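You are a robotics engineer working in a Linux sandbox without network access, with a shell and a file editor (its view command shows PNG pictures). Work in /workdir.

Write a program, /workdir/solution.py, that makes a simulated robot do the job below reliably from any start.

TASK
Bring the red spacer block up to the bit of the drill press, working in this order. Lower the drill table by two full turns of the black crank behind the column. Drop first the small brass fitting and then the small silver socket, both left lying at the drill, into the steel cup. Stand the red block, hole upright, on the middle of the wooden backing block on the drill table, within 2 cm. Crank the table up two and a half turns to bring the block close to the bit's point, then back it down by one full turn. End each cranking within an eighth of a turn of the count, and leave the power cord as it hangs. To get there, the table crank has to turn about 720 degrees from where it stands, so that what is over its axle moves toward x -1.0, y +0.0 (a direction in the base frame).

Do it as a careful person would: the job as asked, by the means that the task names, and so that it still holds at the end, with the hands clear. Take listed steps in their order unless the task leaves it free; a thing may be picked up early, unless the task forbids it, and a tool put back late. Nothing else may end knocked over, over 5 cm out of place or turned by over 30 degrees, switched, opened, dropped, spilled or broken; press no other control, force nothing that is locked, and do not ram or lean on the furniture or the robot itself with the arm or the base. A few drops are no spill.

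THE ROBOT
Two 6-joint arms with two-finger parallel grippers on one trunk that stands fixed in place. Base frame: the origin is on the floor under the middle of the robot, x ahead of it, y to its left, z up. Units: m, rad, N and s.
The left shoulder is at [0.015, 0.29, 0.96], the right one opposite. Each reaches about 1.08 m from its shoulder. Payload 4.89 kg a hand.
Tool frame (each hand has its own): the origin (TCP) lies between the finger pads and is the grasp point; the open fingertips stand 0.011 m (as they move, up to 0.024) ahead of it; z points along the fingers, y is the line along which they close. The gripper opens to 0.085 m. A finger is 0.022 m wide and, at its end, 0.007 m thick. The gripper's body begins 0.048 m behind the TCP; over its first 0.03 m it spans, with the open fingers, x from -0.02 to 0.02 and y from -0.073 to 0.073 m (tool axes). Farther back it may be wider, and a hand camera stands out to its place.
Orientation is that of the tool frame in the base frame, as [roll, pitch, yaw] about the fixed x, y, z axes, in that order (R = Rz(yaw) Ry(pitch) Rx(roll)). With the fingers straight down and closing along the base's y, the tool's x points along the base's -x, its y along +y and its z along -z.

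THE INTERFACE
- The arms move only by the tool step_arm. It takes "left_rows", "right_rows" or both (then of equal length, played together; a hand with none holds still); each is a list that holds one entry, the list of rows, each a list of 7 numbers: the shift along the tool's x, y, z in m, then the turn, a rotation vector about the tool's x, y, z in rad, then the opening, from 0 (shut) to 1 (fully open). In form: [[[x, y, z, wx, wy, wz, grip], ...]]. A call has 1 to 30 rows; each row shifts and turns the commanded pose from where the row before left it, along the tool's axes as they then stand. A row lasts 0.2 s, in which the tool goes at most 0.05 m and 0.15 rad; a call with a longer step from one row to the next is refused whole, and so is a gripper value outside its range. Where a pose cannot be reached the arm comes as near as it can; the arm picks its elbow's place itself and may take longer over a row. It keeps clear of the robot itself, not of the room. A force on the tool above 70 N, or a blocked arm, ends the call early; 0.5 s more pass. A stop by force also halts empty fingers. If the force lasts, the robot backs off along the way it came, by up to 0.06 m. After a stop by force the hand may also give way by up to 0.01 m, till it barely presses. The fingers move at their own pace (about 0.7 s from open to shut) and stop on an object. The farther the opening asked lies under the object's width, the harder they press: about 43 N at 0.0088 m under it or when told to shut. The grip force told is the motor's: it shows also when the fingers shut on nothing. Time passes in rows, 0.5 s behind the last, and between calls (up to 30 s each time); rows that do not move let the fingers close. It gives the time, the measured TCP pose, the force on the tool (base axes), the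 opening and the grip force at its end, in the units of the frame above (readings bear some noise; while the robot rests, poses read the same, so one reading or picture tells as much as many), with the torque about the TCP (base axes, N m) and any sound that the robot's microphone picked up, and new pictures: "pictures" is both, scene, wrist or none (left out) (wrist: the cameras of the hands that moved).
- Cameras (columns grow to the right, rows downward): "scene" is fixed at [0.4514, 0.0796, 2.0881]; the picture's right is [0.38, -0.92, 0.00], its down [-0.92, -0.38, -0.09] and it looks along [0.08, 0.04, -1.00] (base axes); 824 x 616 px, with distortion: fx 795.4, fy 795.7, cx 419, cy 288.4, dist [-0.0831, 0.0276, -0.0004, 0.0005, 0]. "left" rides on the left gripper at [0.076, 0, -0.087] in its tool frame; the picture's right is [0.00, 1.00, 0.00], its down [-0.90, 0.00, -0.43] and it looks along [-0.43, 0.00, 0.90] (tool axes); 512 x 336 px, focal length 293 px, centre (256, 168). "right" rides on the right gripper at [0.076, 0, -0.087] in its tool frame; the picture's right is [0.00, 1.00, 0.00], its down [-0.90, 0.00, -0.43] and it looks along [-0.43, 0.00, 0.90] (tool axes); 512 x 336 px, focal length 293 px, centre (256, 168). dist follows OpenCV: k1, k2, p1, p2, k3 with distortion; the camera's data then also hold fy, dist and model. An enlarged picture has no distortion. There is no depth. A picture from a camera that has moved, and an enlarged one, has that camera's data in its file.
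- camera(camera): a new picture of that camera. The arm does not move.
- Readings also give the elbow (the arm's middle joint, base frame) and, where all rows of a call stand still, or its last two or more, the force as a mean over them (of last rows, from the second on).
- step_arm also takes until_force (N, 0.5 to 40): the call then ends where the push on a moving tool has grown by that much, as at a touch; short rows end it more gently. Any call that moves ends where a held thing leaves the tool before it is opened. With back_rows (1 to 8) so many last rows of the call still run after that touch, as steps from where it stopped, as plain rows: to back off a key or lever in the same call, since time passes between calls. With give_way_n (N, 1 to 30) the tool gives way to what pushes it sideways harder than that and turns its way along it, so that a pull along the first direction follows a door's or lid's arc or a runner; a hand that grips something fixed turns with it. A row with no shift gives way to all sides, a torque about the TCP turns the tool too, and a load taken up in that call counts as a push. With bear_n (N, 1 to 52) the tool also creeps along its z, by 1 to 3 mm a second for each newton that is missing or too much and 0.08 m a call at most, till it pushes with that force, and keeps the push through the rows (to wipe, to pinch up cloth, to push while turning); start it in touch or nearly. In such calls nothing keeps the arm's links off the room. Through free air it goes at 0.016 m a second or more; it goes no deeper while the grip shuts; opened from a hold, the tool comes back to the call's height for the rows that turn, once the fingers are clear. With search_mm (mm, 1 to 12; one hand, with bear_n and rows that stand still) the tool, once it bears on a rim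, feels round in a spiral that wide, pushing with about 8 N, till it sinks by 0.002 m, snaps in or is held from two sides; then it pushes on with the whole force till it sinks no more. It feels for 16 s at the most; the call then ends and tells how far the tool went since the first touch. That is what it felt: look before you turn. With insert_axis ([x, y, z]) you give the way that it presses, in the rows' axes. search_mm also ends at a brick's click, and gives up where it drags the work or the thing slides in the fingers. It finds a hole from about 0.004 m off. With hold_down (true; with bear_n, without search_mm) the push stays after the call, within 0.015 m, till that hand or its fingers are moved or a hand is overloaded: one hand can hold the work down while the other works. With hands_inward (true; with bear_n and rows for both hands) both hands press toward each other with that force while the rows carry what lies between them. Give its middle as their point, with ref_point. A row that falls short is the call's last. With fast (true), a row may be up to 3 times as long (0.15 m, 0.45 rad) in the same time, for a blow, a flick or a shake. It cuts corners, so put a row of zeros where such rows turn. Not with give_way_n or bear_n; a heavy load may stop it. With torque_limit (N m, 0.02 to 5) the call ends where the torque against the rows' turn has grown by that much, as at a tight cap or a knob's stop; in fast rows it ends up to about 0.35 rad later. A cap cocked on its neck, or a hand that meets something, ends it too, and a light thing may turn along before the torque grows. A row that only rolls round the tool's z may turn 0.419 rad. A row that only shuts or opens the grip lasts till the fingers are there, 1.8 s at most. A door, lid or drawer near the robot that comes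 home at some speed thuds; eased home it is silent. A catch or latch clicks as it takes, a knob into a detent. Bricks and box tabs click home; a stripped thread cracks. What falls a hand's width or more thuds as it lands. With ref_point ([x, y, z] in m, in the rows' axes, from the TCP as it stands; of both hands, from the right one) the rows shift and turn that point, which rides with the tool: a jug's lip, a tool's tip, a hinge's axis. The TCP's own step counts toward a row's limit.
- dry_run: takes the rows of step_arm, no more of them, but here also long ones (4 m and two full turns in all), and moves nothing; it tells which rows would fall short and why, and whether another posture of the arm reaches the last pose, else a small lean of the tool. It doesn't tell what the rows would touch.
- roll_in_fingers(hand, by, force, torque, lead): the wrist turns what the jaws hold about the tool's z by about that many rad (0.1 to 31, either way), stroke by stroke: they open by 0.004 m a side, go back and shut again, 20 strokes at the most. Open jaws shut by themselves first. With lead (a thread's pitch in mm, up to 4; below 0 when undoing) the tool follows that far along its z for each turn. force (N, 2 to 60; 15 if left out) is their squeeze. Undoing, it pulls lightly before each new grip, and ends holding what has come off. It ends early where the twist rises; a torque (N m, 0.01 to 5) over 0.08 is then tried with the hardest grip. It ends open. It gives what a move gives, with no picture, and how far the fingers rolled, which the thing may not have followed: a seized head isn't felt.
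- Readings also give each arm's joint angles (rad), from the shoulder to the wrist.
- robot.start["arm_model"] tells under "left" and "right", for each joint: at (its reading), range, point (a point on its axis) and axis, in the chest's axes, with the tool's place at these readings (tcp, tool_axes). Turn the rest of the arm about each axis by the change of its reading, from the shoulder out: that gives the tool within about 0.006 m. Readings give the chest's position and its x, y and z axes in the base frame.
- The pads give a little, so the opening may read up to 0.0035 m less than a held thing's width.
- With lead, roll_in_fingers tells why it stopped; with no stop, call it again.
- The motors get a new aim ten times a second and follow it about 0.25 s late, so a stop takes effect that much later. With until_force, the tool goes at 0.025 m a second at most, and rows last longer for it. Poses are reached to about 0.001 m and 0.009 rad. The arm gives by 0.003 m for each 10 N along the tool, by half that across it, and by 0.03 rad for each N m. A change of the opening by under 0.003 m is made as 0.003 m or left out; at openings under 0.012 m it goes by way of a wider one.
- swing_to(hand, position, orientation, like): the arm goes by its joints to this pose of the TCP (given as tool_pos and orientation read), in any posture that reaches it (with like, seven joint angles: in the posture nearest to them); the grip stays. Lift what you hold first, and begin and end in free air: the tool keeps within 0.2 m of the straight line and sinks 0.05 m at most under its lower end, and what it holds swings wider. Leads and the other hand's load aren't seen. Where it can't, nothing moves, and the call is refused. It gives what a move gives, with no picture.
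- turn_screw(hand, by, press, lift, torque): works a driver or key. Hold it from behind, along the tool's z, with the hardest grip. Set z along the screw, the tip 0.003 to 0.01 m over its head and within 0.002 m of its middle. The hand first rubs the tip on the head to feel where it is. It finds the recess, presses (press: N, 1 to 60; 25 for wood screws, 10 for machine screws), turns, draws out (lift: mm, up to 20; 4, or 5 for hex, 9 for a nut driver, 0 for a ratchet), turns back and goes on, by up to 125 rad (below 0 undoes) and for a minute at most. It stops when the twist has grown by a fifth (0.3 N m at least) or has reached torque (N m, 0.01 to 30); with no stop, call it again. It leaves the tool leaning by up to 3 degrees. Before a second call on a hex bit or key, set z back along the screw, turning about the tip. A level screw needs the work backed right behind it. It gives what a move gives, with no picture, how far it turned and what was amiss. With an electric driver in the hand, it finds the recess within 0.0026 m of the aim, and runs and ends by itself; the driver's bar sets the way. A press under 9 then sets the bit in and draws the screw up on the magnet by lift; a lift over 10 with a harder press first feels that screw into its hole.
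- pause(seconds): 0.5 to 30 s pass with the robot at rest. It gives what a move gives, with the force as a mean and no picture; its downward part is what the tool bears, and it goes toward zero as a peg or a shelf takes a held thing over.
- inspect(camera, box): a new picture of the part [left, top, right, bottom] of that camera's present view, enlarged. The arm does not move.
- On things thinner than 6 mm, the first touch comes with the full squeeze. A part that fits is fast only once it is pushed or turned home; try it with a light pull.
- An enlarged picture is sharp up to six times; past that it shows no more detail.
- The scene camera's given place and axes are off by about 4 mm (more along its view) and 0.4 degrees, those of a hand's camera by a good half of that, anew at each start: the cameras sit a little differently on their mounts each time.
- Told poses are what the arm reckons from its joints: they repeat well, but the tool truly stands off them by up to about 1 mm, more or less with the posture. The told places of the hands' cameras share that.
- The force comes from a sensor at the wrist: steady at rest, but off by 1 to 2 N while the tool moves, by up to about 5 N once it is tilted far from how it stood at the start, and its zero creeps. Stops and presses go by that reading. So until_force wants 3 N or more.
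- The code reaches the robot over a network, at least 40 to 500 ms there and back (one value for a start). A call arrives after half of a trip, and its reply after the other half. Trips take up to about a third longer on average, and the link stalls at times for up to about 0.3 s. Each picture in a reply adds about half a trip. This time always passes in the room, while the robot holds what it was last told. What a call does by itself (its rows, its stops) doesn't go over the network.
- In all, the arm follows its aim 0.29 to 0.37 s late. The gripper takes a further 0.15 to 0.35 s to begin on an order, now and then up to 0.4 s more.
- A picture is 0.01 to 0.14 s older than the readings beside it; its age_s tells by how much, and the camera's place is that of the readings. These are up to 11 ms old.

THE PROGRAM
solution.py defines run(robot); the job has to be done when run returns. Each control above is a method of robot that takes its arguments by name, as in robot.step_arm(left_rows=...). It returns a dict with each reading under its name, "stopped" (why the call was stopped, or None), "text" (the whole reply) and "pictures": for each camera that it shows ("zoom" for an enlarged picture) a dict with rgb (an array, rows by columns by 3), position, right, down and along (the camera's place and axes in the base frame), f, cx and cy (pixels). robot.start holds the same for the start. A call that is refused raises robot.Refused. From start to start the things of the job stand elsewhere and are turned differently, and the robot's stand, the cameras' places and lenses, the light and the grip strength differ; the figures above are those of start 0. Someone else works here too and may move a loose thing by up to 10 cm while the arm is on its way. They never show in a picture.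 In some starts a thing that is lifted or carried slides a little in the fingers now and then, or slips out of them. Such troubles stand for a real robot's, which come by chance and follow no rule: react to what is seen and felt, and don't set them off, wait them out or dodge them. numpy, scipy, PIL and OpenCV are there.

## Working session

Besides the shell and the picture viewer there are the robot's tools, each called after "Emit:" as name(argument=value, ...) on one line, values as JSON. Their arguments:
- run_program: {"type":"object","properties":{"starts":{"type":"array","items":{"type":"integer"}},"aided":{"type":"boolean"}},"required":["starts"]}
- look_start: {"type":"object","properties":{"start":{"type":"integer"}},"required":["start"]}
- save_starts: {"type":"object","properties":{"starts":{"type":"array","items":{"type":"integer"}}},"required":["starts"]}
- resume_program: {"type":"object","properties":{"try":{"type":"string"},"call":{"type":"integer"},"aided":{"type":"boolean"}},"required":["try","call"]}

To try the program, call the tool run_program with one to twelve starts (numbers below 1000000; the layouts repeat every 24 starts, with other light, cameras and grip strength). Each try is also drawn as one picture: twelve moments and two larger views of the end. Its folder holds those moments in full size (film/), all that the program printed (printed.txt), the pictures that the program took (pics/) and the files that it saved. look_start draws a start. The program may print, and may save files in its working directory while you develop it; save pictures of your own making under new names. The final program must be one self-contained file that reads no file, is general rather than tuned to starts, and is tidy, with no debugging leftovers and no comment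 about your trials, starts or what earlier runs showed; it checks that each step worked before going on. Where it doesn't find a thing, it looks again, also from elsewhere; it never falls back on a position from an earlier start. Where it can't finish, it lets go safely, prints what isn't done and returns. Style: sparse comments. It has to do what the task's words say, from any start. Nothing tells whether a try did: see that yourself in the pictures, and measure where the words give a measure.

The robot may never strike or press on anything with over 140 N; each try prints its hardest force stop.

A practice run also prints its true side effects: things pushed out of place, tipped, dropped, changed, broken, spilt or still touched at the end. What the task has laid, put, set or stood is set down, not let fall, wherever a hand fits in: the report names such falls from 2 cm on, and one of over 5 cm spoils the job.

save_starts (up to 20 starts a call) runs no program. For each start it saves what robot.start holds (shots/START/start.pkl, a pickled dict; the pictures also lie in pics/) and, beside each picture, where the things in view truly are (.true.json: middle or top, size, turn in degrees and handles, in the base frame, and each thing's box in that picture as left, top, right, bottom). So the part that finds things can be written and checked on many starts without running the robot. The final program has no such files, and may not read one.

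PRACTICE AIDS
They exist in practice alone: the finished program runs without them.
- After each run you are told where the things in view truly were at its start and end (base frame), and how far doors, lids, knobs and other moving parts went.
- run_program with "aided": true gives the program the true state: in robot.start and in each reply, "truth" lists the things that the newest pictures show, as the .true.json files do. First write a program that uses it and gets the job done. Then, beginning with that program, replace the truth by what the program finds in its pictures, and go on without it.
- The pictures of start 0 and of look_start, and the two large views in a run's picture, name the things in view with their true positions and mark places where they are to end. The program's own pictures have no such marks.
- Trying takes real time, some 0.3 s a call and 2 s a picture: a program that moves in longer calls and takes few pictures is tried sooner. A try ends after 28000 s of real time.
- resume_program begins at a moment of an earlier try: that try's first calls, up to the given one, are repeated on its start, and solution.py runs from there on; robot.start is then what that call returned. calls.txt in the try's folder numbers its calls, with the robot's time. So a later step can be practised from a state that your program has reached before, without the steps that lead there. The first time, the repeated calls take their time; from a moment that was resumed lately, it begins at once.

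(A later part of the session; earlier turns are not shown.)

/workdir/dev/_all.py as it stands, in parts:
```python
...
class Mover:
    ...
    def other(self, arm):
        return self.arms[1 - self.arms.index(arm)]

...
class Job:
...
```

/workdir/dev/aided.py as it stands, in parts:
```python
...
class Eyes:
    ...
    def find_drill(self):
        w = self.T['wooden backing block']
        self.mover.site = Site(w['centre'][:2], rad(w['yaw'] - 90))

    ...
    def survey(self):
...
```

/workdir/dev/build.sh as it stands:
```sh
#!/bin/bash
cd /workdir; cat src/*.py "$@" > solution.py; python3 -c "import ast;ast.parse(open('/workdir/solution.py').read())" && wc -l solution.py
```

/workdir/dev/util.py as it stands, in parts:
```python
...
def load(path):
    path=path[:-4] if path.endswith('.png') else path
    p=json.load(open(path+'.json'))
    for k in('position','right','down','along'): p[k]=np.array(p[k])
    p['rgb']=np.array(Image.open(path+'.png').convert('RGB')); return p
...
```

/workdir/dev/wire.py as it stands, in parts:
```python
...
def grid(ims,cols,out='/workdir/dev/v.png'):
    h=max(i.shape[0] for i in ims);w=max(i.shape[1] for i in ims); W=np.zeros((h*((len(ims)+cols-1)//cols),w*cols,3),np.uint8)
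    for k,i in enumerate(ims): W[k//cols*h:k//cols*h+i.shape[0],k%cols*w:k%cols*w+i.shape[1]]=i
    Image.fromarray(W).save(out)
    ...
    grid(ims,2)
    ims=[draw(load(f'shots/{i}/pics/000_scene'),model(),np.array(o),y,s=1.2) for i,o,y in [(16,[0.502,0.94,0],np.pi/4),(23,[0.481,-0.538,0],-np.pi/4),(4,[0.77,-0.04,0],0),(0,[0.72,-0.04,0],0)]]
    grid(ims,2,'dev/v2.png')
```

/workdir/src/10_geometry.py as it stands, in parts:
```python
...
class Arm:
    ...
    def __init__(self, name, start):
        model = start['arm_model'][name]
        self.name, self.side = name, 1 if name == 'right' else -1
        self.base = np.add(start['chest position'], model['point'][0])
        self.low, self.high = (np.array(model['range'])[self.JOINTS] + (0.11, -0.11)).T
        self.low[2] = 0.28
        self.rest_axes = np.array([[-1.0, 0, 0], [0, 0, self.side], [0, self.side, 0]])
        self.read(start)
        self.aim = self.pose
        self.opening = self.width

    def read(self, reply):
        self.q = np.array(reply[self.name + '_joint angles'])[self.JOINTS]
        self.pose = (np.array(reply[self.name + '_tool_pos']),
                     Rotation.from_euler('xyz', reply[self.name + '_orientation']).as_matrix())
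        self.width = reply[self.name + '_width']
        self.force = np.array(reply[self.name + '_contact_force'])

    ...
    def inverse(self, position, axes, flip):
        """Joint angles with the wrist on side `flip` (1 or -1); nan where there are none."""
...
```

Emit:
run_program(starts=[22,23,3,16,125,100,101,104,105,107,108,114], aided=true)

```text
start 22: the program ran to its end; ended at 691 s after 288 calls; force stops 0; side effects: none; picture: runs/010_start22/film.png
truly, at the start (base frame, m): table crank middle [0.804, 0.305, 1.013], turned to -0.0 degrees (shut -2160.0, open 720.0); brass union middle [0.877, 0.046, 1.138], turned 158.0 degrees; oil cup middle [0.836, -0.056, 1.169], turned -119.0 degrees; socket middle [0.752, -0.108, 1.145], turned -110.0 degrees; spacer block middle [0.695, -0.011, 1.106], turned 90.0 degrees; wooden backing block middle [0.82, -0.04, 1.112], turned 90.0 degrees
truly, at the end (base frame, m): table crank middle [0.808, 0.305, 1.12], turned to -175.7 degrees (shut -2160.0, open 720.0); brass union middle [0.855, -0.079, 1.135], turned -137.0 degrees; oil cup middle [0.854, -0.075, 1.162], turned -119.0 degrees; socket middle [0.847, -0.086, 1.155], turned -118.0 degrees; spacer block middle [0.812, -0.032, 1.137], turned 46.0 degrees; wooden backing block middle [0.82, -0.04, 1.105], turned 90.0 degrees; drill press cord middle [0.949, 0.314, 1.048]; drill table middle [0.83, 0.062, 1.034], slid to -0.0073 (shut -0.09, open 0.03); drill chuck middle [0.824, -0.041, 1.331], turned to 0.0 degrees (shut 0.0, open 360.0)
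truly, parts that move: table crank turns from -2160 (shut) to 720 (open) degrees: -0 at the start, -718.3 to 177.8 on the way, -175.7 at the end; drill chuck turns from 0 (shut) to 360 (open) degrees: 0 at the start, 0 to 0 on the way, 0 at the end; drill table slides from -90 (shut) to 30 (open) mm: -0 at the start, -29.9 to 7.4 on the way, -7.3 at the end
cup width 0.0668 [-1.7  0.5  0.4]
  moved oil cup [ 0.018 -0.019  0.004] 0 confirm cup 2
fitting right [358.  46. 180.] 0.0151 0.0148
socket right [45. 25.  0.] 0.0236 0.0236
block right [360.  45.   0.] 0.0399 0.0399
set down 0.00930229073212252

start 23: the program ran to its end; ended at 247 s after 103 calls; force stops 0; side effects: none; picture: runs/010_start23/film.png
truly, at the start (base frame, m): table crank middle [0.714, -0.282, 1.013], turned to -0.0 degrees (shut -2160.0, open 720.0); brass union middle [0.478, -0.522, 1.138], turned 17.0 degrees; oil cup middle [0.571, -0.521, 1.169], turned 45.0 degrees; socket middle [0.434, -0.556, 1.145], turned 104.0 degrees; spacer block middle [0.413, -0.429, 1.106], turned 45.0 degrees; wooden backing block middle [0.481, -0.538, 1.112], turned 45.0 degrees; drill chuck middle [0.483, -0.541, 1.331], turned to 0.0 degrees (shut 0.0, open 360.0)
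truly, at the end (base frame, m): table crank middle [0.711, -0.28, 0.983], turned to -716.3 degrees (shut -2160.0, open 720.0); brass union middle [0.478, -0.522, 1.108], turned 17.0 degrees; oil cup middle [0.571, -0.521, 1.139], turned 45.0 degrees; socket middle [0.434, -0.556, 1.116], turned 104.0 degrees; spacer block middle [0.413, -0.429, 1.076], turned 45.0 degrees; wooden backing block middle [0.481, -0.538, 1.083], turned 45.0 degrees
truly, parts that move: table crank turns from -2160 (shut) to 720 (open) degrees: -0 at the start, -716.3 to -0 on the way, -716.3 at the end; drill chuck turns from 0 (shut) to 360 (open) degrees: 0 at the start, 0 to 0 on the way, 0 at the end; drill table slides from -90 (shut) to 30 (open) mm: -0 at the start, -29.8 to -0 on the way, -29.8 at the end
olution.py", line 921, in drop_in_cup | File "solution.py", line 910, in take | File "solution.py", line 591, in reach | File "solution.py", line 569, in travel | File "solution.py", line 510, in play <run_path>.Blocked: the right arm would fall short

start 3: the program ran to its end; ended at 637 s after 248 calls; force stops 0; side effects: none; picture: runs/010_start3/film.png
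truly, at the start (base frame, m): table crank middle [0.804, 0.355, 1.013], turned to -0.0 degrees (shut -2160.0, open 720.0); brass union middle [0.853, -0.01, 1.138], turned -2.0 degrees; oil cup middle [0.857, 0.061, 1.169], turned 61.0 degrees; socket middle [0.8, -0.017, 1.145], turned -10.0 degrees; spacer block middle [0.695, 0.039, 1.106], turned 90.0 degrees; wooden backing block middle [0.82, 0.01, 1.112], turned 90.0 degrees
truly, at the end (base frame, m): table crank middle [0.81, 0.355, 1.12], turned to -174.5 degrees (shut -2160.0, open 720.0); brass union middle [0.862, 0.072, 1.135], turned -20.0 degrees; oil cup middle [0.859, 0.065, 1.162], turned 61.0 degrees; socket middle [0.86, 0.049, 1.142], turned -33.0 degrees; spacer block middle [0.821, 0.011, 1.137], turned 135.0 degrees; wooden backing block middle [0.82, 0.01, 1.105], turned 90.0 degrees; drill press cord middle [0.949, 0.364, 1.048]; drill table middle [0.83, 0.112, 1.034], slid to -0.0073 (shut -0.09, open 0.03)
truly, parts that move: table crank turns from -2160 (shut) to 720 (open) degrees: -0 at the start, -717.9 to 179.3 on the way, -174.5 at the end; drill chuck turns from 0 (shut) to 360 (open) degrees: 0 at the start, 0 to 0 on the way, 0 at the end; drill table slides from -90 (shut) to 30 (open) mm: -0 at the start, -29.9 to 7.5 on the way, -7.3 at the end; drill feed handle turns from 0 (shut) to 150 (open) degrees: -0 at the start, -0 to -0 on the way, -0 at the end
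fitting left [  8.  32. 180.] 0.0157 0.0157
  moved oil cup [0.002 0.004 0.   ] 0 confirm cup 2
socket right [ 0. 39.  0.] 0.0223 0.0212
block left [360.  40.   0.] 0.04 0.04
set down 0.008174785311628963

start 16: the program ran to its end; ended at 205 s after 74 calls; force stops 0; side effects: none; picture: runs/010_start16/film.png
truly, at the start (base frame, m): table crank middle [0.247, 1.173, 1.013], turned to -0.0 degrees (shut -2160.0, open 720.0); brass union middle [0.554, 0.968, 1.138], turned -61.0 degrees; oil cup middle [0.485, 1.022, 1.169], turned -119.0 degrees; socket middle [0.457, 0.89, 1.145], turned 173.0 degrees; spacer block middle [0.393, 0.872, 1.106], turned 135.0 degrees; wooden backing block middle [0.502, 0.94, 1.112], turned 135.0 degrees
truly, at the end (base frame, m): table crank middle [0.245, 1.171, 0.983], turned to -717.1 degrees (shut -2160.0, open 720.0); brass union middle [0.554, 0.968, 1.108], turned -61.0 degrees; oil cup middle [0.485, 1.022, 1.139], turned -119.0 degrees; socket middle [0.457, 0.89, 1.116], turned 173.0 degrees; spacer block middle [0.393, 0.872, 1.076], turned 135.0 degrees; wooden backing block middle [0.502, 0.94, 1.083], turned 135.0 degrees; drill chuck middle [0.506, 0.943, 1.331], turned to 0.0 degrees (shut 0.0, open 360.0); drill table middle [0.437, 1.019, 1.011], slid to -0.0299 (shut -0.09, open 0.03); drill quill middle [0.521, 0.947, 1.441], slid to -0.0 (shut 0.0, open 0.09); drill feed handle middle [0.575, 1.07, 1.44], turned to -0.0 degrees (shut 0.0, open 150.0)
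truly, parts that move: table crank turns from -2160 (shut) to 720 (open) degrees: -0 at the start, -717.1 to -0 on the way, -717.1 at the end; drill chuck turns from 0 (shut) to 360 (open) degrees: 0 at the start, 0 to 0 on the way, 0 at the end; drill quill slides from 0 (shut) to 90 (open) mm: -0 at the start, -0 to -0 on the way, -0 at the end; drill feed handle turns from 0 (shut) to 150 (open) degrees: -0 at the start, -0 to -0 on the way, -0 at the end; drill table slides from -90 (shut) to 30 (open) mm: -0 at the start, -29.9 to -0 on the way, -29.9 at the end
le "solution.py", line 961, in run | File "solution.py", line 1027, in survey | File "solution.py", line 591, in reach | File "solution.py", line 569, in travel | File "solution.py", line 510, in play <run_path>.Blocked: the left arm would fall short

start 125: the program ran to its end; ended at 21 s after 10 calls; force stops 0; side effects: none; picture: runs/010_start125/film.png
truly, at the start (base frame, m): table crank middle [0.754, 0.405, 1.013], turned to -0.0 degrees (shut -2160.0, open 720.0); brass union middle [0.841, 0.05, 1.138], turned -89.0 degrees; oil cup middle [0.822, 0.135, 1.169], turned 90.0 degrees; socket middle [0.703, 0.109, 1.145], turned -106.0 degrees; spacer block middle [0.645, 0.089, 1.106], turned 90.0 degrees; wooden backing block middle [0.77, 0.06, 1.112], turned 90.0 degrees; drill chuck middle [0.774, 0.059, 1.331], turned to 0.0 degrees (shut 0.0, open 360.0)
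truly, at the end (base frame, m): table crank middle [0.754, 0.405, 1.013], turned to -0.0 degrees (shut -2160.0, open 720.0); brass union middle [0.841, 0.05, 1.138], turned -89.0 degrees; oil cup middle [0.822, 0.135, 1.169], turned 90.0 degrees; socket middle [0.703, 0.109, 1.145], turned -106.0 degrees; spacer block middle [0.645, 0.089, 1.106], turned 90.0 degrees; wooden backing block middle [0.77, 0.06, 1.112], turned 90.0 degrees; drill chuck middle [0.774, 0.059, 1.331], turned to 0.0 degrees (shut 0.0, open 360.0); drill table middle [0.78, 0.162, 1.041], slid to -0.0 (shut -0.09, open 0.03)
truly, parts that move: table crank turns from -2160 (shut) to 720 (open) degrees: -0 at the start, -0 to -0 on the way, -0 at the end; drill chuck turns from 0 (shut) to 360 (open) degrees: 0 at the start, 0 to 0 on the way, 0 at the end; drill table slides from -90 (shut) to 30 (open) mm: -0 at the start, -0 to -0 on the way, -0 at the end
le "solution.py", line 959, in run | File "solution.py", line 1027, in survey | File "solution.py", line 591, in reach | File "solution.py", line 569, in travel | File "solution.py", line 510, in play <run_path>.Blocked: the right arm would fall short

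start 100: the program ran to its end; ended at 631 s after 243 calls; force stops 0; side effects: none; picture: runs/010_start100/film.png
truly, at the start (base frame, m): table crank middle [0.754, 0.305, 1.013], turned to -0.0 degrees (shut -2160.0, open 720.0); brass union middle [0.78, -0.056, 1.138], turned 54.0 degrees; oil cup middle [0.797, 0.026, 1.169], turned 85.0 degrees; socket middle [0.72, -0.036, 1.145], turned -2.0 degrees; spacer block middle [0.645, -0.011, 1.106], turned 90.0 degrees; wooden backing block middle [0.77, -0.04, 1.112], turned 90.0 degrees; drill chuck middle [0.774, -0.041, 1.331], turned to 0.0 degrees (shut 0.0, open 360.0); drill quill middle [0.788, -0.049, 1.441], slid to -0.0 (shut 0.0, open 0.09)
truly, at the end (base frame, m): table crank middle [0.758, 0.305, 1.12], turned to -176.3 degrees (shut -2160.0, open 720.0); brass union middle [0.797, 0.017, 1.135], turned 5.0 degrees; oil cup middle [0.796, 0.026, 1.162], turned 85.0 degrees; socket middle [0.795, 0.036, 1.142], turned 2.0 degrees; spacer block middle [0.77, -0.041, 1.137], turned 105.0 degrees; wooden backing block middle [0.77, -0.04, 1.105], turned 90.0 degrees; drill press cord middle [0.899, 0.314, 1.048]; drill table middle [0.78, 0.062, 1.034], slid to -0.0073 (shut -0.09, open 0.03)
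truly, parts that move: table crank turns from -2160 (shut) to 720 (open) degrees: -0 at the start, -717.8 to 179.2 on the way, -176.3 at the end; drill chuck turns from 0 (shut) to 360 (open) degrees: 0 at the start, 0 to 0 on the way, 0 at the end; drill quill slides from 0 (shut) to 90 (open) mm: -0 at the start, -0 to -0 on the way, -0 at the end; drill table slides from -90 (shut) to 30 (open) mm: -0 at the start, -29.9 to 7.5 on the way, -7.3 at the end
fitting right [ 54.  46. 180.] 0.0152 0.0152
socket right [ 0. 39.  0.] 0.0208 0.0208
block left [360.  45.   0.] 0.04 0.04
set down 0.008002290732122441

start 101: the program ran to its end; ended at 22 s after 10 calls; force stops 0; side effects: none; picture: runs/010_start101/film.png
truly, at the start (base frame, m): table crank middle [0.754, 0.405, 1.013], turned to -0.0 degrees (shut -2160.0, open 720.0); brass union middle [0.841, 0.05, 1.138], turned -89.0 degrees; oil cup middle [0.822, 0.135, 1.169], turned 90.0 degrees; socket middle [0.703, 0.109, 1.145], turned -106.0 degrees; spacer block middle [0.645, 0.089, 1.106], turned 90.0 degrees; wooden backing block middle [0.77, 0.06, 1.112], turned 90.0 degrees; drill chuck middle [0.774, 0.059, 1.331], turned to 0.0 degrees (shut 0.0, open 360.0)
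truly, at the end (base frame, m): table crank middle [0.754, 0.405, 1.013], turned to -0.0 degrees (shut -2160.0, open 720.0); brass union middle [0.841, 0.05, 1.138], turned -89.0 degrees; oil cup middle [0.822, 0.135, 1.169], turned 90.0 degrees; socket middle [0.703, 0.109, 1.145], turned -106.0 degrees; spacer block middle [0.645, 0.089, 1.106], turned 90.0 degrees; wooden backing block middle [0.77, 0.06, 1.112], turned 90.0 degrees; drill chuck middle [0.774, 0.059, 1.331], turned to 0.0 degrees (shut 0.0, open 360.0); drill table middle [0.78, 0.162, 1.041], slid to -0.0 (shut -0.09, open 0.03)
truly, parts that move: table crank turns from -2160 (shut) to 720 (open) degrees: -0 at the start, -0 to -0 on the way, -0 at the end; drill chuck turns from 0 (shut) to 360 (open) degrees: 0 at the start, 0 to 0 on the way, 0 at the end; drill table slides from -90 (shut) to 30 (open) mm: -0 at the start, -0 to -0 on the way, -0 at the end
le "solution.py", line 959, in run | File "solution.py", line 1027, in survey | File "solution.py", line 591, in reach | File "solution.py", line 569, in travel | File "solution.py", line 510, in play <run_path>.Blocked: the right arm would fall short

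start 104: the program ran to its end; ended at 19 s after 8 calls; force stops 0; side effects: none; picture: runs/010_start104/film.png
truly, at the start (base frame, m): table crank middle [0.654, 0.305, 1.013], turned to -0.0 degrees (shut -2160.0, open 720.0); brass union middle [0.617, 0.021, 1.138], turned 49.0 degrees; oil cup middle [0.722, 0.035, 1.169], turned 90.0 degrees; socket middle [0.643, -0.106, 1.145], turned -137.0 degrees; spacer block middle [0.545, -0.011, 1.106], turned 90.0 degrees; wooden backing block middle [0.67, -0.04, 1.112], turned 90.0 degrees; drill chuck middle [0.674, -0.041, 1.331], turned to 0.0 degrees (shut 0.0, open 360.0)
truly, at the end (base frame, m): table crank middle [0.654, 0.305, 1.013], turned to -0.0 degrees (shut -2160.0, open 720.0); brass union middle [0.617, 0.021, 1.138], turned 49.0 degrees; oil cup middle [0.722, 0.035, 1.169], turned 90.0 degrees; socket middle [0.643, -0.106, 1.145], turned -137.0 degrees; spacer block middle [0.545, -0.011, 1.106], turned 90.0 degrees; wooden backing block middle [0.67, -0.04, 1.112], turned 90.0 degrees; drill table middle [0.68, 0.062, 1.041], slid to -0.0 (shut -0.09, open 0.03); drill press cord middle [0.799, 0.314, 1.048]; drill chuck middle [0.674, -0.041, 1.331], turned to 0.0 degrees (shut 0.0, open 360.0)
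truly, parts that move: table crank turns from -2160 (shut) to 720 (open) degrees: -0 at the start, -0 to -0 on the way, -0 at the end; drill chuck turns from 0 (shut) to 360 (open) degrees: 0 at the start, 0 to 0 on the way, 0 at the end; drill table slides from -90 (shut) to 30 (open) mm: -0 at the start, -0 to -0 on the way, -0 at the end
le "solution.py", line 959, in run | File "solution.py", line 1027, in survey | File "solution.py", line 591, in reach | File "solution.py", line 569, in travel | File "solution.py", line 510, in play <run_path>.Blocked: the left arm would fall short

start 105: the program ran to its end; ended at 197 s after 76 calls; force stops 0; side effects: none; picture: runs/010_start105/film.png
truly, at the start (base frame, m): table crank middle [0.704, 0.355, 1.013], turned to -0.0 degrees (shut -2160.0, open 720.0); brass union middle [0.773, 0.003, 1.138], turned 79.0 degrees; oil cup middle [0.734, 0.077, 1.169], turned -93.0 degrees; socket middle [0.691, -0.055, 1.145], turned 103.0 degrees; spacer block middle [0.595, 0.039, 1.106], turned 90.0 degrees; wooden backing block middle [0.72, 0.01, 1.112], turned 90.0 degrees; drill chuck middle [0.724, 0.009, 1.331], turned to 0.0 degrees (shut 0.0, open 360.0)
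truly, at the end (base frame, m): table crank middle [0.702, 0.355, 0.983], turned to -718.3 degrees (shut -2160.0, open 720.0); brass union middle [0.773, 0.003, 1.108], turned 79.0 degrees; oil cup middle [0.734, 0.077, 1.139], turned -93.0 degrees; socket middle [0.691, -0.055, 1.116], turned 103.0 degrees; spacer block middle [0.595, 0.039, 1.076], turned 90.0 degrees; wooden backing block middle [0.72, 0.01, 1.083], turned 90.0 degrees; drill chuck middle [0.724, 0.009, 1.331], turned to 0.0 degrees (shut 0.0, open 360.0); drill table middle [0.73, 0.112, 1.011], slid to -0.0299 (shut -0.09, open 0.03); drill press cord middle [0.849, 0.364, 1.048]
truly, parts that move: table crank turns from -2160 (shut) to 720 (open) degrees: -0 at the start, -718.3 to -0 on the way, -718.3 at the end; drill chuck turns from 0 (shut) to 360 (open) degrees: 0 at the start, 0 to 0 on the way, 0 at the end; drill table slides from -90 (shut) to 30 (open) mm: -0 at the start, -29.9 to -0 on the way, -29.9 at the end
le "solution.py", line 961, in run | File "solution.py", line 1027, in survey | File "solution.py", line 591, in reach | File "solution.py", line 569, in travel | File "solution.py", line 515, in play <run_path>.Blocked: the right arm fell short

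start 107: the program ran to its end; ended at 635 s after 262 calls; force stops 0; side effects: none; picture: runs/010_start107/film.png
truly, at the start (base frame, m): table crank middle [0.854, 0.305, 1.013], turned to -0.0 degrees (shut -2160.0, open 720.0); brass union middle [0.923, -0.052, 1.138], turned 83.0 degrees; oil cup middle [0.922, 0.035, 1.169], turned 90.0 degrees; socket middle [0.821, -0.088, 1.145], turned 64.0 degrees; spacer block middle [0.745, -0.011, 1.106], turned 90.0 degrees; wooden backing block middle [0.87, -0.04, 1.112], turned 90.0 degrees
truly, at the end (base frame, m): table crank middle [0.857, 0.305, 1.12], turned to -176.8 degrees (shut -2160.0, open 720.0); brass union middle [0.922, 0.03, 1.135], turned -12.0 degrees; oil cup middle [0.922, 0.035, 1.162], turned 90.0 degrees; socket middle [0.927, 0.047, 1.142], turned 54.0 degrees; spacer block middle [0.87, -0.039, 1.137], turned 90.0 degrees; wooden backing block middle [0.87, -0.04, 1.105], turned 90.0 degrees; drill press cord middle [0.999, 0.314, 1.048]; drill table middle [0.88, 0.062, 1.034], slid to -0.0074 (shut -0.09, open 0.03); drill chuck middle [0.874, -0.041, 1.331], turned to 0.0 degrees (shut 0.0, open 360.0)
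truly, parts that move: table crank turns from -2160 (shut) to 720 (open) degrees: -0 at the start, -718.7 to 176.6 on the way, -176.8 at the end; drill chuck turns from 0 (shut) to 360 (open) degrees: 0 at the start, 0 to 0 on the way, 0 at the end; drill table slides from -90 (shut) to 30 (open) mm: -0 at the start, -29.9 to 7.4 on the way, -7.4 at the end
fitting right [ 83.  32. 180.] 0.0152 0.0152
socket right [ 0. 39.  0.] 0.0208 0.0208
block right [360.  40.   0.] 0.04 0.04
set down 0.007574785311628807

start 108: the program ran to its end; ended at 187 s after 74 calls; force stops 0; side effects: none; picture: runs/010_start108/film.png
truly, at the start (base frame, m): table crank middle [0.704, 0.355, 1.013], turned to -0.0 degrees (shut -2160.0, open 720.0); brass union middle [0.664, -0.029, 1.138], turned 40.0 degrees; oil cup middle [0.736, 0.068, 1.169], turned 173.0 degrees; socket middle [0.665, 0.03, 1.145], turned -180.0 degrees; spacer block middle [0.595, 0.039, 1.106], turned 90.0 degrees; wooden backing block middle [0.72, 0.01, 1.112], turned 90.0 degrees; drill chuck middle [0.724, 0.009, 1.331], turned to 0.0 degrees (shut 0.0, open 360.0)
truly, at the end (base frame, m): table crank middle [0.701, 0.355, 0.983], turned to -717.2 degrees (shut -2160.0, open 720.0); brass union middle [0.664, -0.029, 1.108], turned 40.0 degrees; oil cup middle [0.736, 0.068, 1.139], turned 173.0 degrees; socket middle [0.665, 0.03, 1.116], turned -180.0 degrees; spacer block middle [0.595, 0.039, 1.076], turned 90.0 degrees; wooden backing block middle [0.72, 0.01, 1.083], turned 90.0 degrees; drill chuck middle [0.724, 0.009, 1.331], turned to 0.0 degrees (shut 0.0, open 360.0); drill table middle [0.73, 0.112, 1.011], slid to -0.0299 (shut -0.09, open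 0.03); drill press cord middle [0.849, 0.364, 1.048]
truly, parts that move: table crank turns from -2160 (shut) to 720 (open) degrees: -0 at the start, -717.2 to -0 on the way, -717.2 at the end; drill chuck turns from 0 (shut) to 360 (open) degrees: 0 at the start, 0 to 0 on the way, 0 at the end; drill table slides from -90 (shut) to 30 (open) mm: -0 at the start, -29.9 to -0 on the way, -29.9 at the end
le "solution.py", line 961, in run | File "solution.py", line 1027, in survey | File "solution.py", line 591, in reach | File "solution.py", line 569, in travel | File "solution.py", line 515, in play <run_path>.Blocked: the right arm fell short

start 114: the program ran to its end; ended at 20 s after 8 calls; force stops 0; side effects: none; picture: runs/010_start114/film.png
truly, at the start (base frame, m): table crank middle [0.654, 0.305, 1.013], turned to -0.0 degrees (shut -2160.0, open 720.0); brass union middle [0.617, -0.072, 1.138], turned 33.0 degrees; oil cup middle [0.711, -0.09, 1.169], turned -66.0 degrees; socket middle [0.636, -0.117, 1.145], turned 25.0 degrees; spacer block middle [0.545, -0.011, 1.106], turned 90.0 degrees; wooden backing block middle [0.67, -0.04, 1.112], turned 90.0 degrees; drill chuck middle [0.674, -0.041, 1.331], turned to 0.0 degrees (shut 0.0, open 360.0)
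truly, at the end (base frame, m): table crank middle [0.654, 0.305, 1.013], turned to -0.0 degrees (shut -2160.0, open 720.0); brass union middle [0.617, -0.072, 1.138], turned 33.0 degrees; oil cup middle [0.711, -0.09, 1.169], turned -66.0 degrees; socket middle [0.636, -0.117, 1.145], turned 25.0 degrees; spacer block middle [0.545, -0.011, 1.106], turned 90.0 degrees; wooden backing block middle [0.67, -0.04, 1.112], turned 90.0 degrees; drill chuck middle [0.674, -0.041, 1.331], turned to 0.0 degrees (shut 0.0, open 360.0); drill press cord middle [0.799, 0.314, 1.048]; drill table middle [0.68, 0.062, 1.041], slid to -0.0 (shut -0.09, open 0.03)
truly, parts that move: table crank turns from -2160 (shut) to 720 (open) degrees: -0 at the start, -0 to -0 on the way, -0 at the end; drill chuck turns from 0 (shut) to 360 (open) degrees: 0 at the start, 0 to 0 on the way, 0 at the end; drill table slides from -90 (shut) to 30 (open) mm: -0 at the start, -0 to -0 on the way, -0 at the end
le "solution.py", line 959, in run | File "solution.py", line 1027, in survey | File "solution.py", line 591, in reach | File "solution.py", line 569, in travel | File "solution.py", line 510, in play <run_path>.Blocked: the left arm would fall short
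```

```bash
cd /workdir; cat > dev/x.py <<'E'


import re
class Spy:
    def __init__(self, robot, mover): self.r = robot; self.m = mover
    def __getattr__(self, k): return getattr(self.r, k)
    def dry_run(self, **kw):
        r = self.r.dry_run(**kw)
        if 'fall short' in r['text']:
            arm = self.m.arms['right_rows' in kw]
            p, a = arm.aim; Q = []
            for row in list(kw.values())[0][0]:
                p, a = p + a @ row[:3], a @ Rotation.from_rotvec(row[3:6]).as_matrix()
                Q.append(arm.inverse(p[None], a[None], 1)[0])
            k = int(re.search(r'row (\d+)', r['text'])[1])
            print(r['text'][:150], np.round(Q[k - 1], 2), np.round(self.m.other(arm).q, 2))
        return r


def short(self):
    self.mover.robot = Spy(self.mover.robot, self.mover)
    self.eyes.shoot = lambda *a: None
    self.eyes.n = 5
    self.eyes.find_drill()
    for k in range(5):
        try:
            self.eyes.survey()
            self.eyes.n = 5
        except Blocked as e:
            print(e)
        self.mover.body_margin = 0.036
Job.run = short
E
dev/build.sh dev/aided.py dev/x.py
```

```text
1093 solution.py
```

Emit:
run_program(starts=[125,104,16], aided=true)

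```text
start 125: the program ran to its end; ended at 87 s after 32 calls; force stops 0; side effects: none; picture: runs/011_start125/film.png
truly, at the start (base frame, m): table crank middle [0.754, 0.405, 1.013], turned to -0.0 degrees (shut -2160.0, open 720.0); brass union middle [0.841, 0.05, 1.138], turned -89.0 degrees; oil cup middle [0.822, 0.135, 1.169], turned 90.0 degrees; socket middle [0.703, 0.109, 1.145], turned -106.0 degrees; spacer block middle [0.645, 0.089, 1.106], turned 90.0 degrees; wooden backing block middle [0.77, 0.06, 1.112], turned 90.0 degrees; drill chuck middle [0.774, 0.059, 1.331], turned to 0.0 degrees (shut 0.0, open 360.0)
truly, at the end (base frame, m): table crank middle [0.754, 0.405, 1.013], turned to -0.0 degrees (shut -2160.0, open 720.0); brass union middle [0.841, 0.05, 1.138], turned -89.0 degrees; oil cup middle [0.822, 0.135, 1.169], turned 90.0 degrees; socket middle [0.703, 0.109, 1.145], turned -106.0 degrees; spacer block middle [0.645, 0.089, 1.106], turned 90.0 degrees; wooden backing block middle [0.77, 0.06, 1.112], turned 90.0 degrees; drill chuck middle [0.774, 0.059, 1.331], turned to 0.0 degrees (shut 0.0, open 360.0); drill table middle [0.78, 0.162, 1.041], slid to -0.0 (shut -0.09, open 0.03); drill press cord middle [0.899, 0.414, 1.048]
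truly, parts that move: table crank turns from -2160 (shut) to 720 (open) degrees: -0 at the start, -0 to -0 on the way, -0 at the end; drill chuck turns from 0 (shut) to 360 (open) degrees: 0 at the start, 0 to 0 on the way, 0 at the end; drill table slides from -90 (shut) to 30 (open) mm: -0 at the start, -0 to -0 on the way, -0 at the end
right hand would fall short: row 12, 13 (row 12: the arm would meet the robot's body; short by 0.009 m and 0.052 rad; no clear posture reaches the las [ 0.85  0.6   1.07  2.25  2.6  -2.23] [-0.9  -0.55  1.65  1.1   1.57 -0.02]
the right arm would fall short
the right arm fell short
right hand would fall short: row 1, 2, 3, 4, 5, 6 (row 1: the arm would meet the robot's body; short by 0.006 m and 0.052 rad; another posture of the  [ 0.84  0.57  1.12  2.34  2.55 -2.19] [-0.9  -0.55  1.65  1.1   1.57 -0.02]
the right arm would fall short
right hand would fall short: row 1 (row 1: the arm would meet the robot's body; short by 0.024 m and 0.07 rad; another posture of the arm reaches the  [ 0.86  0.62  1.02  2.27  2.62 -2.16] [-0.9  -0.55  1.65  1.1   1.57 -0.02]
the right arm would fall short

start 104: the program ran to its end; ended at 64 s after 26 calls; force stops 0; side effects: none; picture: runs/011_start104/film.png
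truly, at the start (base frame, m): table crank middle [0.654, 0.305, 1.013], turned to -0.0 degrees (shut -2160.0, open 720.0); brass union middle [0.617, 0.021, 1.138], turned 49.0 degrees; oil cup middle [0.722, 0.035, 1.169], turned 90.0 degrees; socket middle [0.643, -0.106, 1.145], turned -137.0 degrees; spacer block middle [0.545, -0.011, 1.106], turned 90.0 degrees; wooden backing block middle [0.67, -0.04, 1.112], turned 90.0 degrees; drill chuck middle [0.674, -0.041, 1.331], turned to 0.0 degrees (shut 0.0, open 360.0)
truly, at the end (base frame, m): table crank middle [0.654, 0.305, 1.013], turned to -0.0 degrees (shut -2160.0, open 720.0); brass union middle [0.617, 0.021, 1.138], turned 49.0 degrees; oil cup middle [0.722, 0.035, 1.169], turned 90.0 degrees; socket middle [0.643, -0.106, 1.145], turned -137.0 degrees; spacer block middle [0.545, -0.011, 1.106], turned 90.0 degrees; wooden backing block middle [0.67, -0.04, 1.112], turned 90.0 degrees
truly, parts that move: table crank turns from -2160 (shut) to 720 (open) degrees: -0 at the start, -0 to -0 on the way, -0 at the end; drill chuck turns from 0 (shut) to 360 (open) degrees: 0 at the start, 0 to 0 on the way, 0 at the end; drill table slides from -90 (shut) to 30 (open) mm: -0 at the start, -0 to -0 on the way, -0 at the end
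left hand would fall short: row 19 (row 19: the arm would meet the robot's body; short by 0.01 m and 0.052 rad; no clear posture reaches the last pose [ 0.92  0.37  1.33  2.19  2.57 -2.14] [-0.45 -0.55  1.65  1.1   1.57  1.5 ]
the left arm would fall short
left hand would fall short: row 29 (row 29: the arm would meet the robot's body; short by 0.004 m and 0.017 rad; no clear posture reaches the last pos [ 0.92  0.37  1.33  2.19  2.57 -2.14] [-0.45 -0.55  1.65  1.1   1.57  1.5 ]
the left arm would fall short
left hand would fall short: row 7, 9, 10, 11, 12, 14, 15, 16, 17, 18 (row 7: the arm would meet the robot's body; short by 0.006 m and 0.017 rad; no c [ 0.74  0.11  1.54  1.86  2.59 -2.57] [-0.45 -0.55  1.65  1.1   1.57  1.5 ]
the left arm would fall short
left hand would fall short: row 26, 27 (row 26: the arm would meet the robot's body; short by 0.004 m and 0.017 rad; no clear posture reaches the last [ 0.89  0.34  1.34  2.16  2.55 -2.11] [-0.45 -0.55  1.65  1.1   1.57  1.5 ]
the left arm would fall short
left hand would fall short: row 25 (row 25: the arm would meet the robot's body; short by 0.014 m and 0.052 rad; no clear posture reaches the last pos [ 0.93  0.36  1.32  2.19  2.57 -2.12] [-0.46 -0.56  1.66  1.1   1.56  1.49]
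the left arm would fall short

start 16: the program ran to its end; ended at 147 s after 45 calls; force stops 0; side effects: none; picture: runs/011_start16/film.png
truly, at the start (base frame, m): table crank middle [0.247, 1.173, 1.013], turned to -0.0 degrees (shut -2160.0, open 720.0); brass union middle [0.554, 0.968, 1.138], turned -61.0 degrees; oil cup middle [0.485, 1.022, 1.169], turned -119.0 degrees; socket middle [0.457, 0.89, 1.145], turned 173.0 degrees; spacer block middle [0.393, 0.872, 1.106], turned 135.0 degrees; wooden backing block middle [0.502, 0.94, 1.112], turned 135.0 degrees
truly, at the end (base frame, m): table crank middle [0.247, 1.173, 1.013], turned to -0.1 degrees (shut -2160.0, open 720.0); brass union middle [0.554, 0.968, 1.138], turned -61.0 degrees; oil cup middle [0.485, 1.022, 1.169], turned -119.0 degrees; socket middle [0.457, 0.89, 1.145], turned 173.0 degrees; spacer block middle [0.447, 0.837, 1.106], turned 137.0 degrees; wooden backing block middle [0.502, 0.94, 1.112], turned 135.0 degrees; drill chuck middle [0.506, 0.943, 1.331], turned to 0.0 degrees (shut 0.0, open 360.0); drill table middle [0.437, 1.019, 1.041], slid to -0.0 (shut -0.09, open 0.03); drill quill middle [0.521, 0.947, 1.441], slid to -0.0 (shut 0.0, open 0.09); drill feed handle middle [0.575, 1.07, 1.44], turned to -0.0 degrees (shut 0.0, open 150.0); drill press cord middle [0.343, 1.282, 1.048]
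truly, parts that move: table crank turns from -2160 (shut) to 720 (open) degrees: -0 at the start, -0.1 to -0 on the way, -0.1 at the end; drill chuck turns from 0 (shut) to 360 (open) degrees: 0 at the start, 0 to 0 on the way, 0 at the end; drill quill slides from 0 (shut) to 90 (open) mm: -0 at the start, -0 to -0 on the way, -0 at the end; drill feed handle turns from 0 (shut) to 150 (open) degrees: -0 at the start, -0 to -0 on the way, -0 at the end; drill table slides from -90 (shut) to 30 (open) mm: -0 at the start, -0 to -0 on the way, -0 at the end
```

```bash
cd /workdir; python3 - <<'E'
p='src/10_geometry.py'; s=open(p).read()
s=s.replace("        self.low[2] = 0.28\n","        self.low[2], self.high[4] = 0.28, 2.4\n")
open(p,'w').write(s)
import glob,sys
sys.path.insert(0,'dev')
from wire import *
ims=[cv2.resize(load(f'shots/{i}/pics/000_scene')['rgb'],None,fx=0.47,fy=0.47,interpolation=cv2.INTER_AREA) for i in (1,5,8,9,11,13,16,18,20,23)]
ims+=[cv2.resize(load(f'runs/010_start{i}/pics/000_scene')['rgb'],None,fx=0.47,fy=0.47,interpolation=cv2.INTER_AREA) for i in (100,101,104,105,114)]
grid(ims,5)
E
```

```text
(no output)
```

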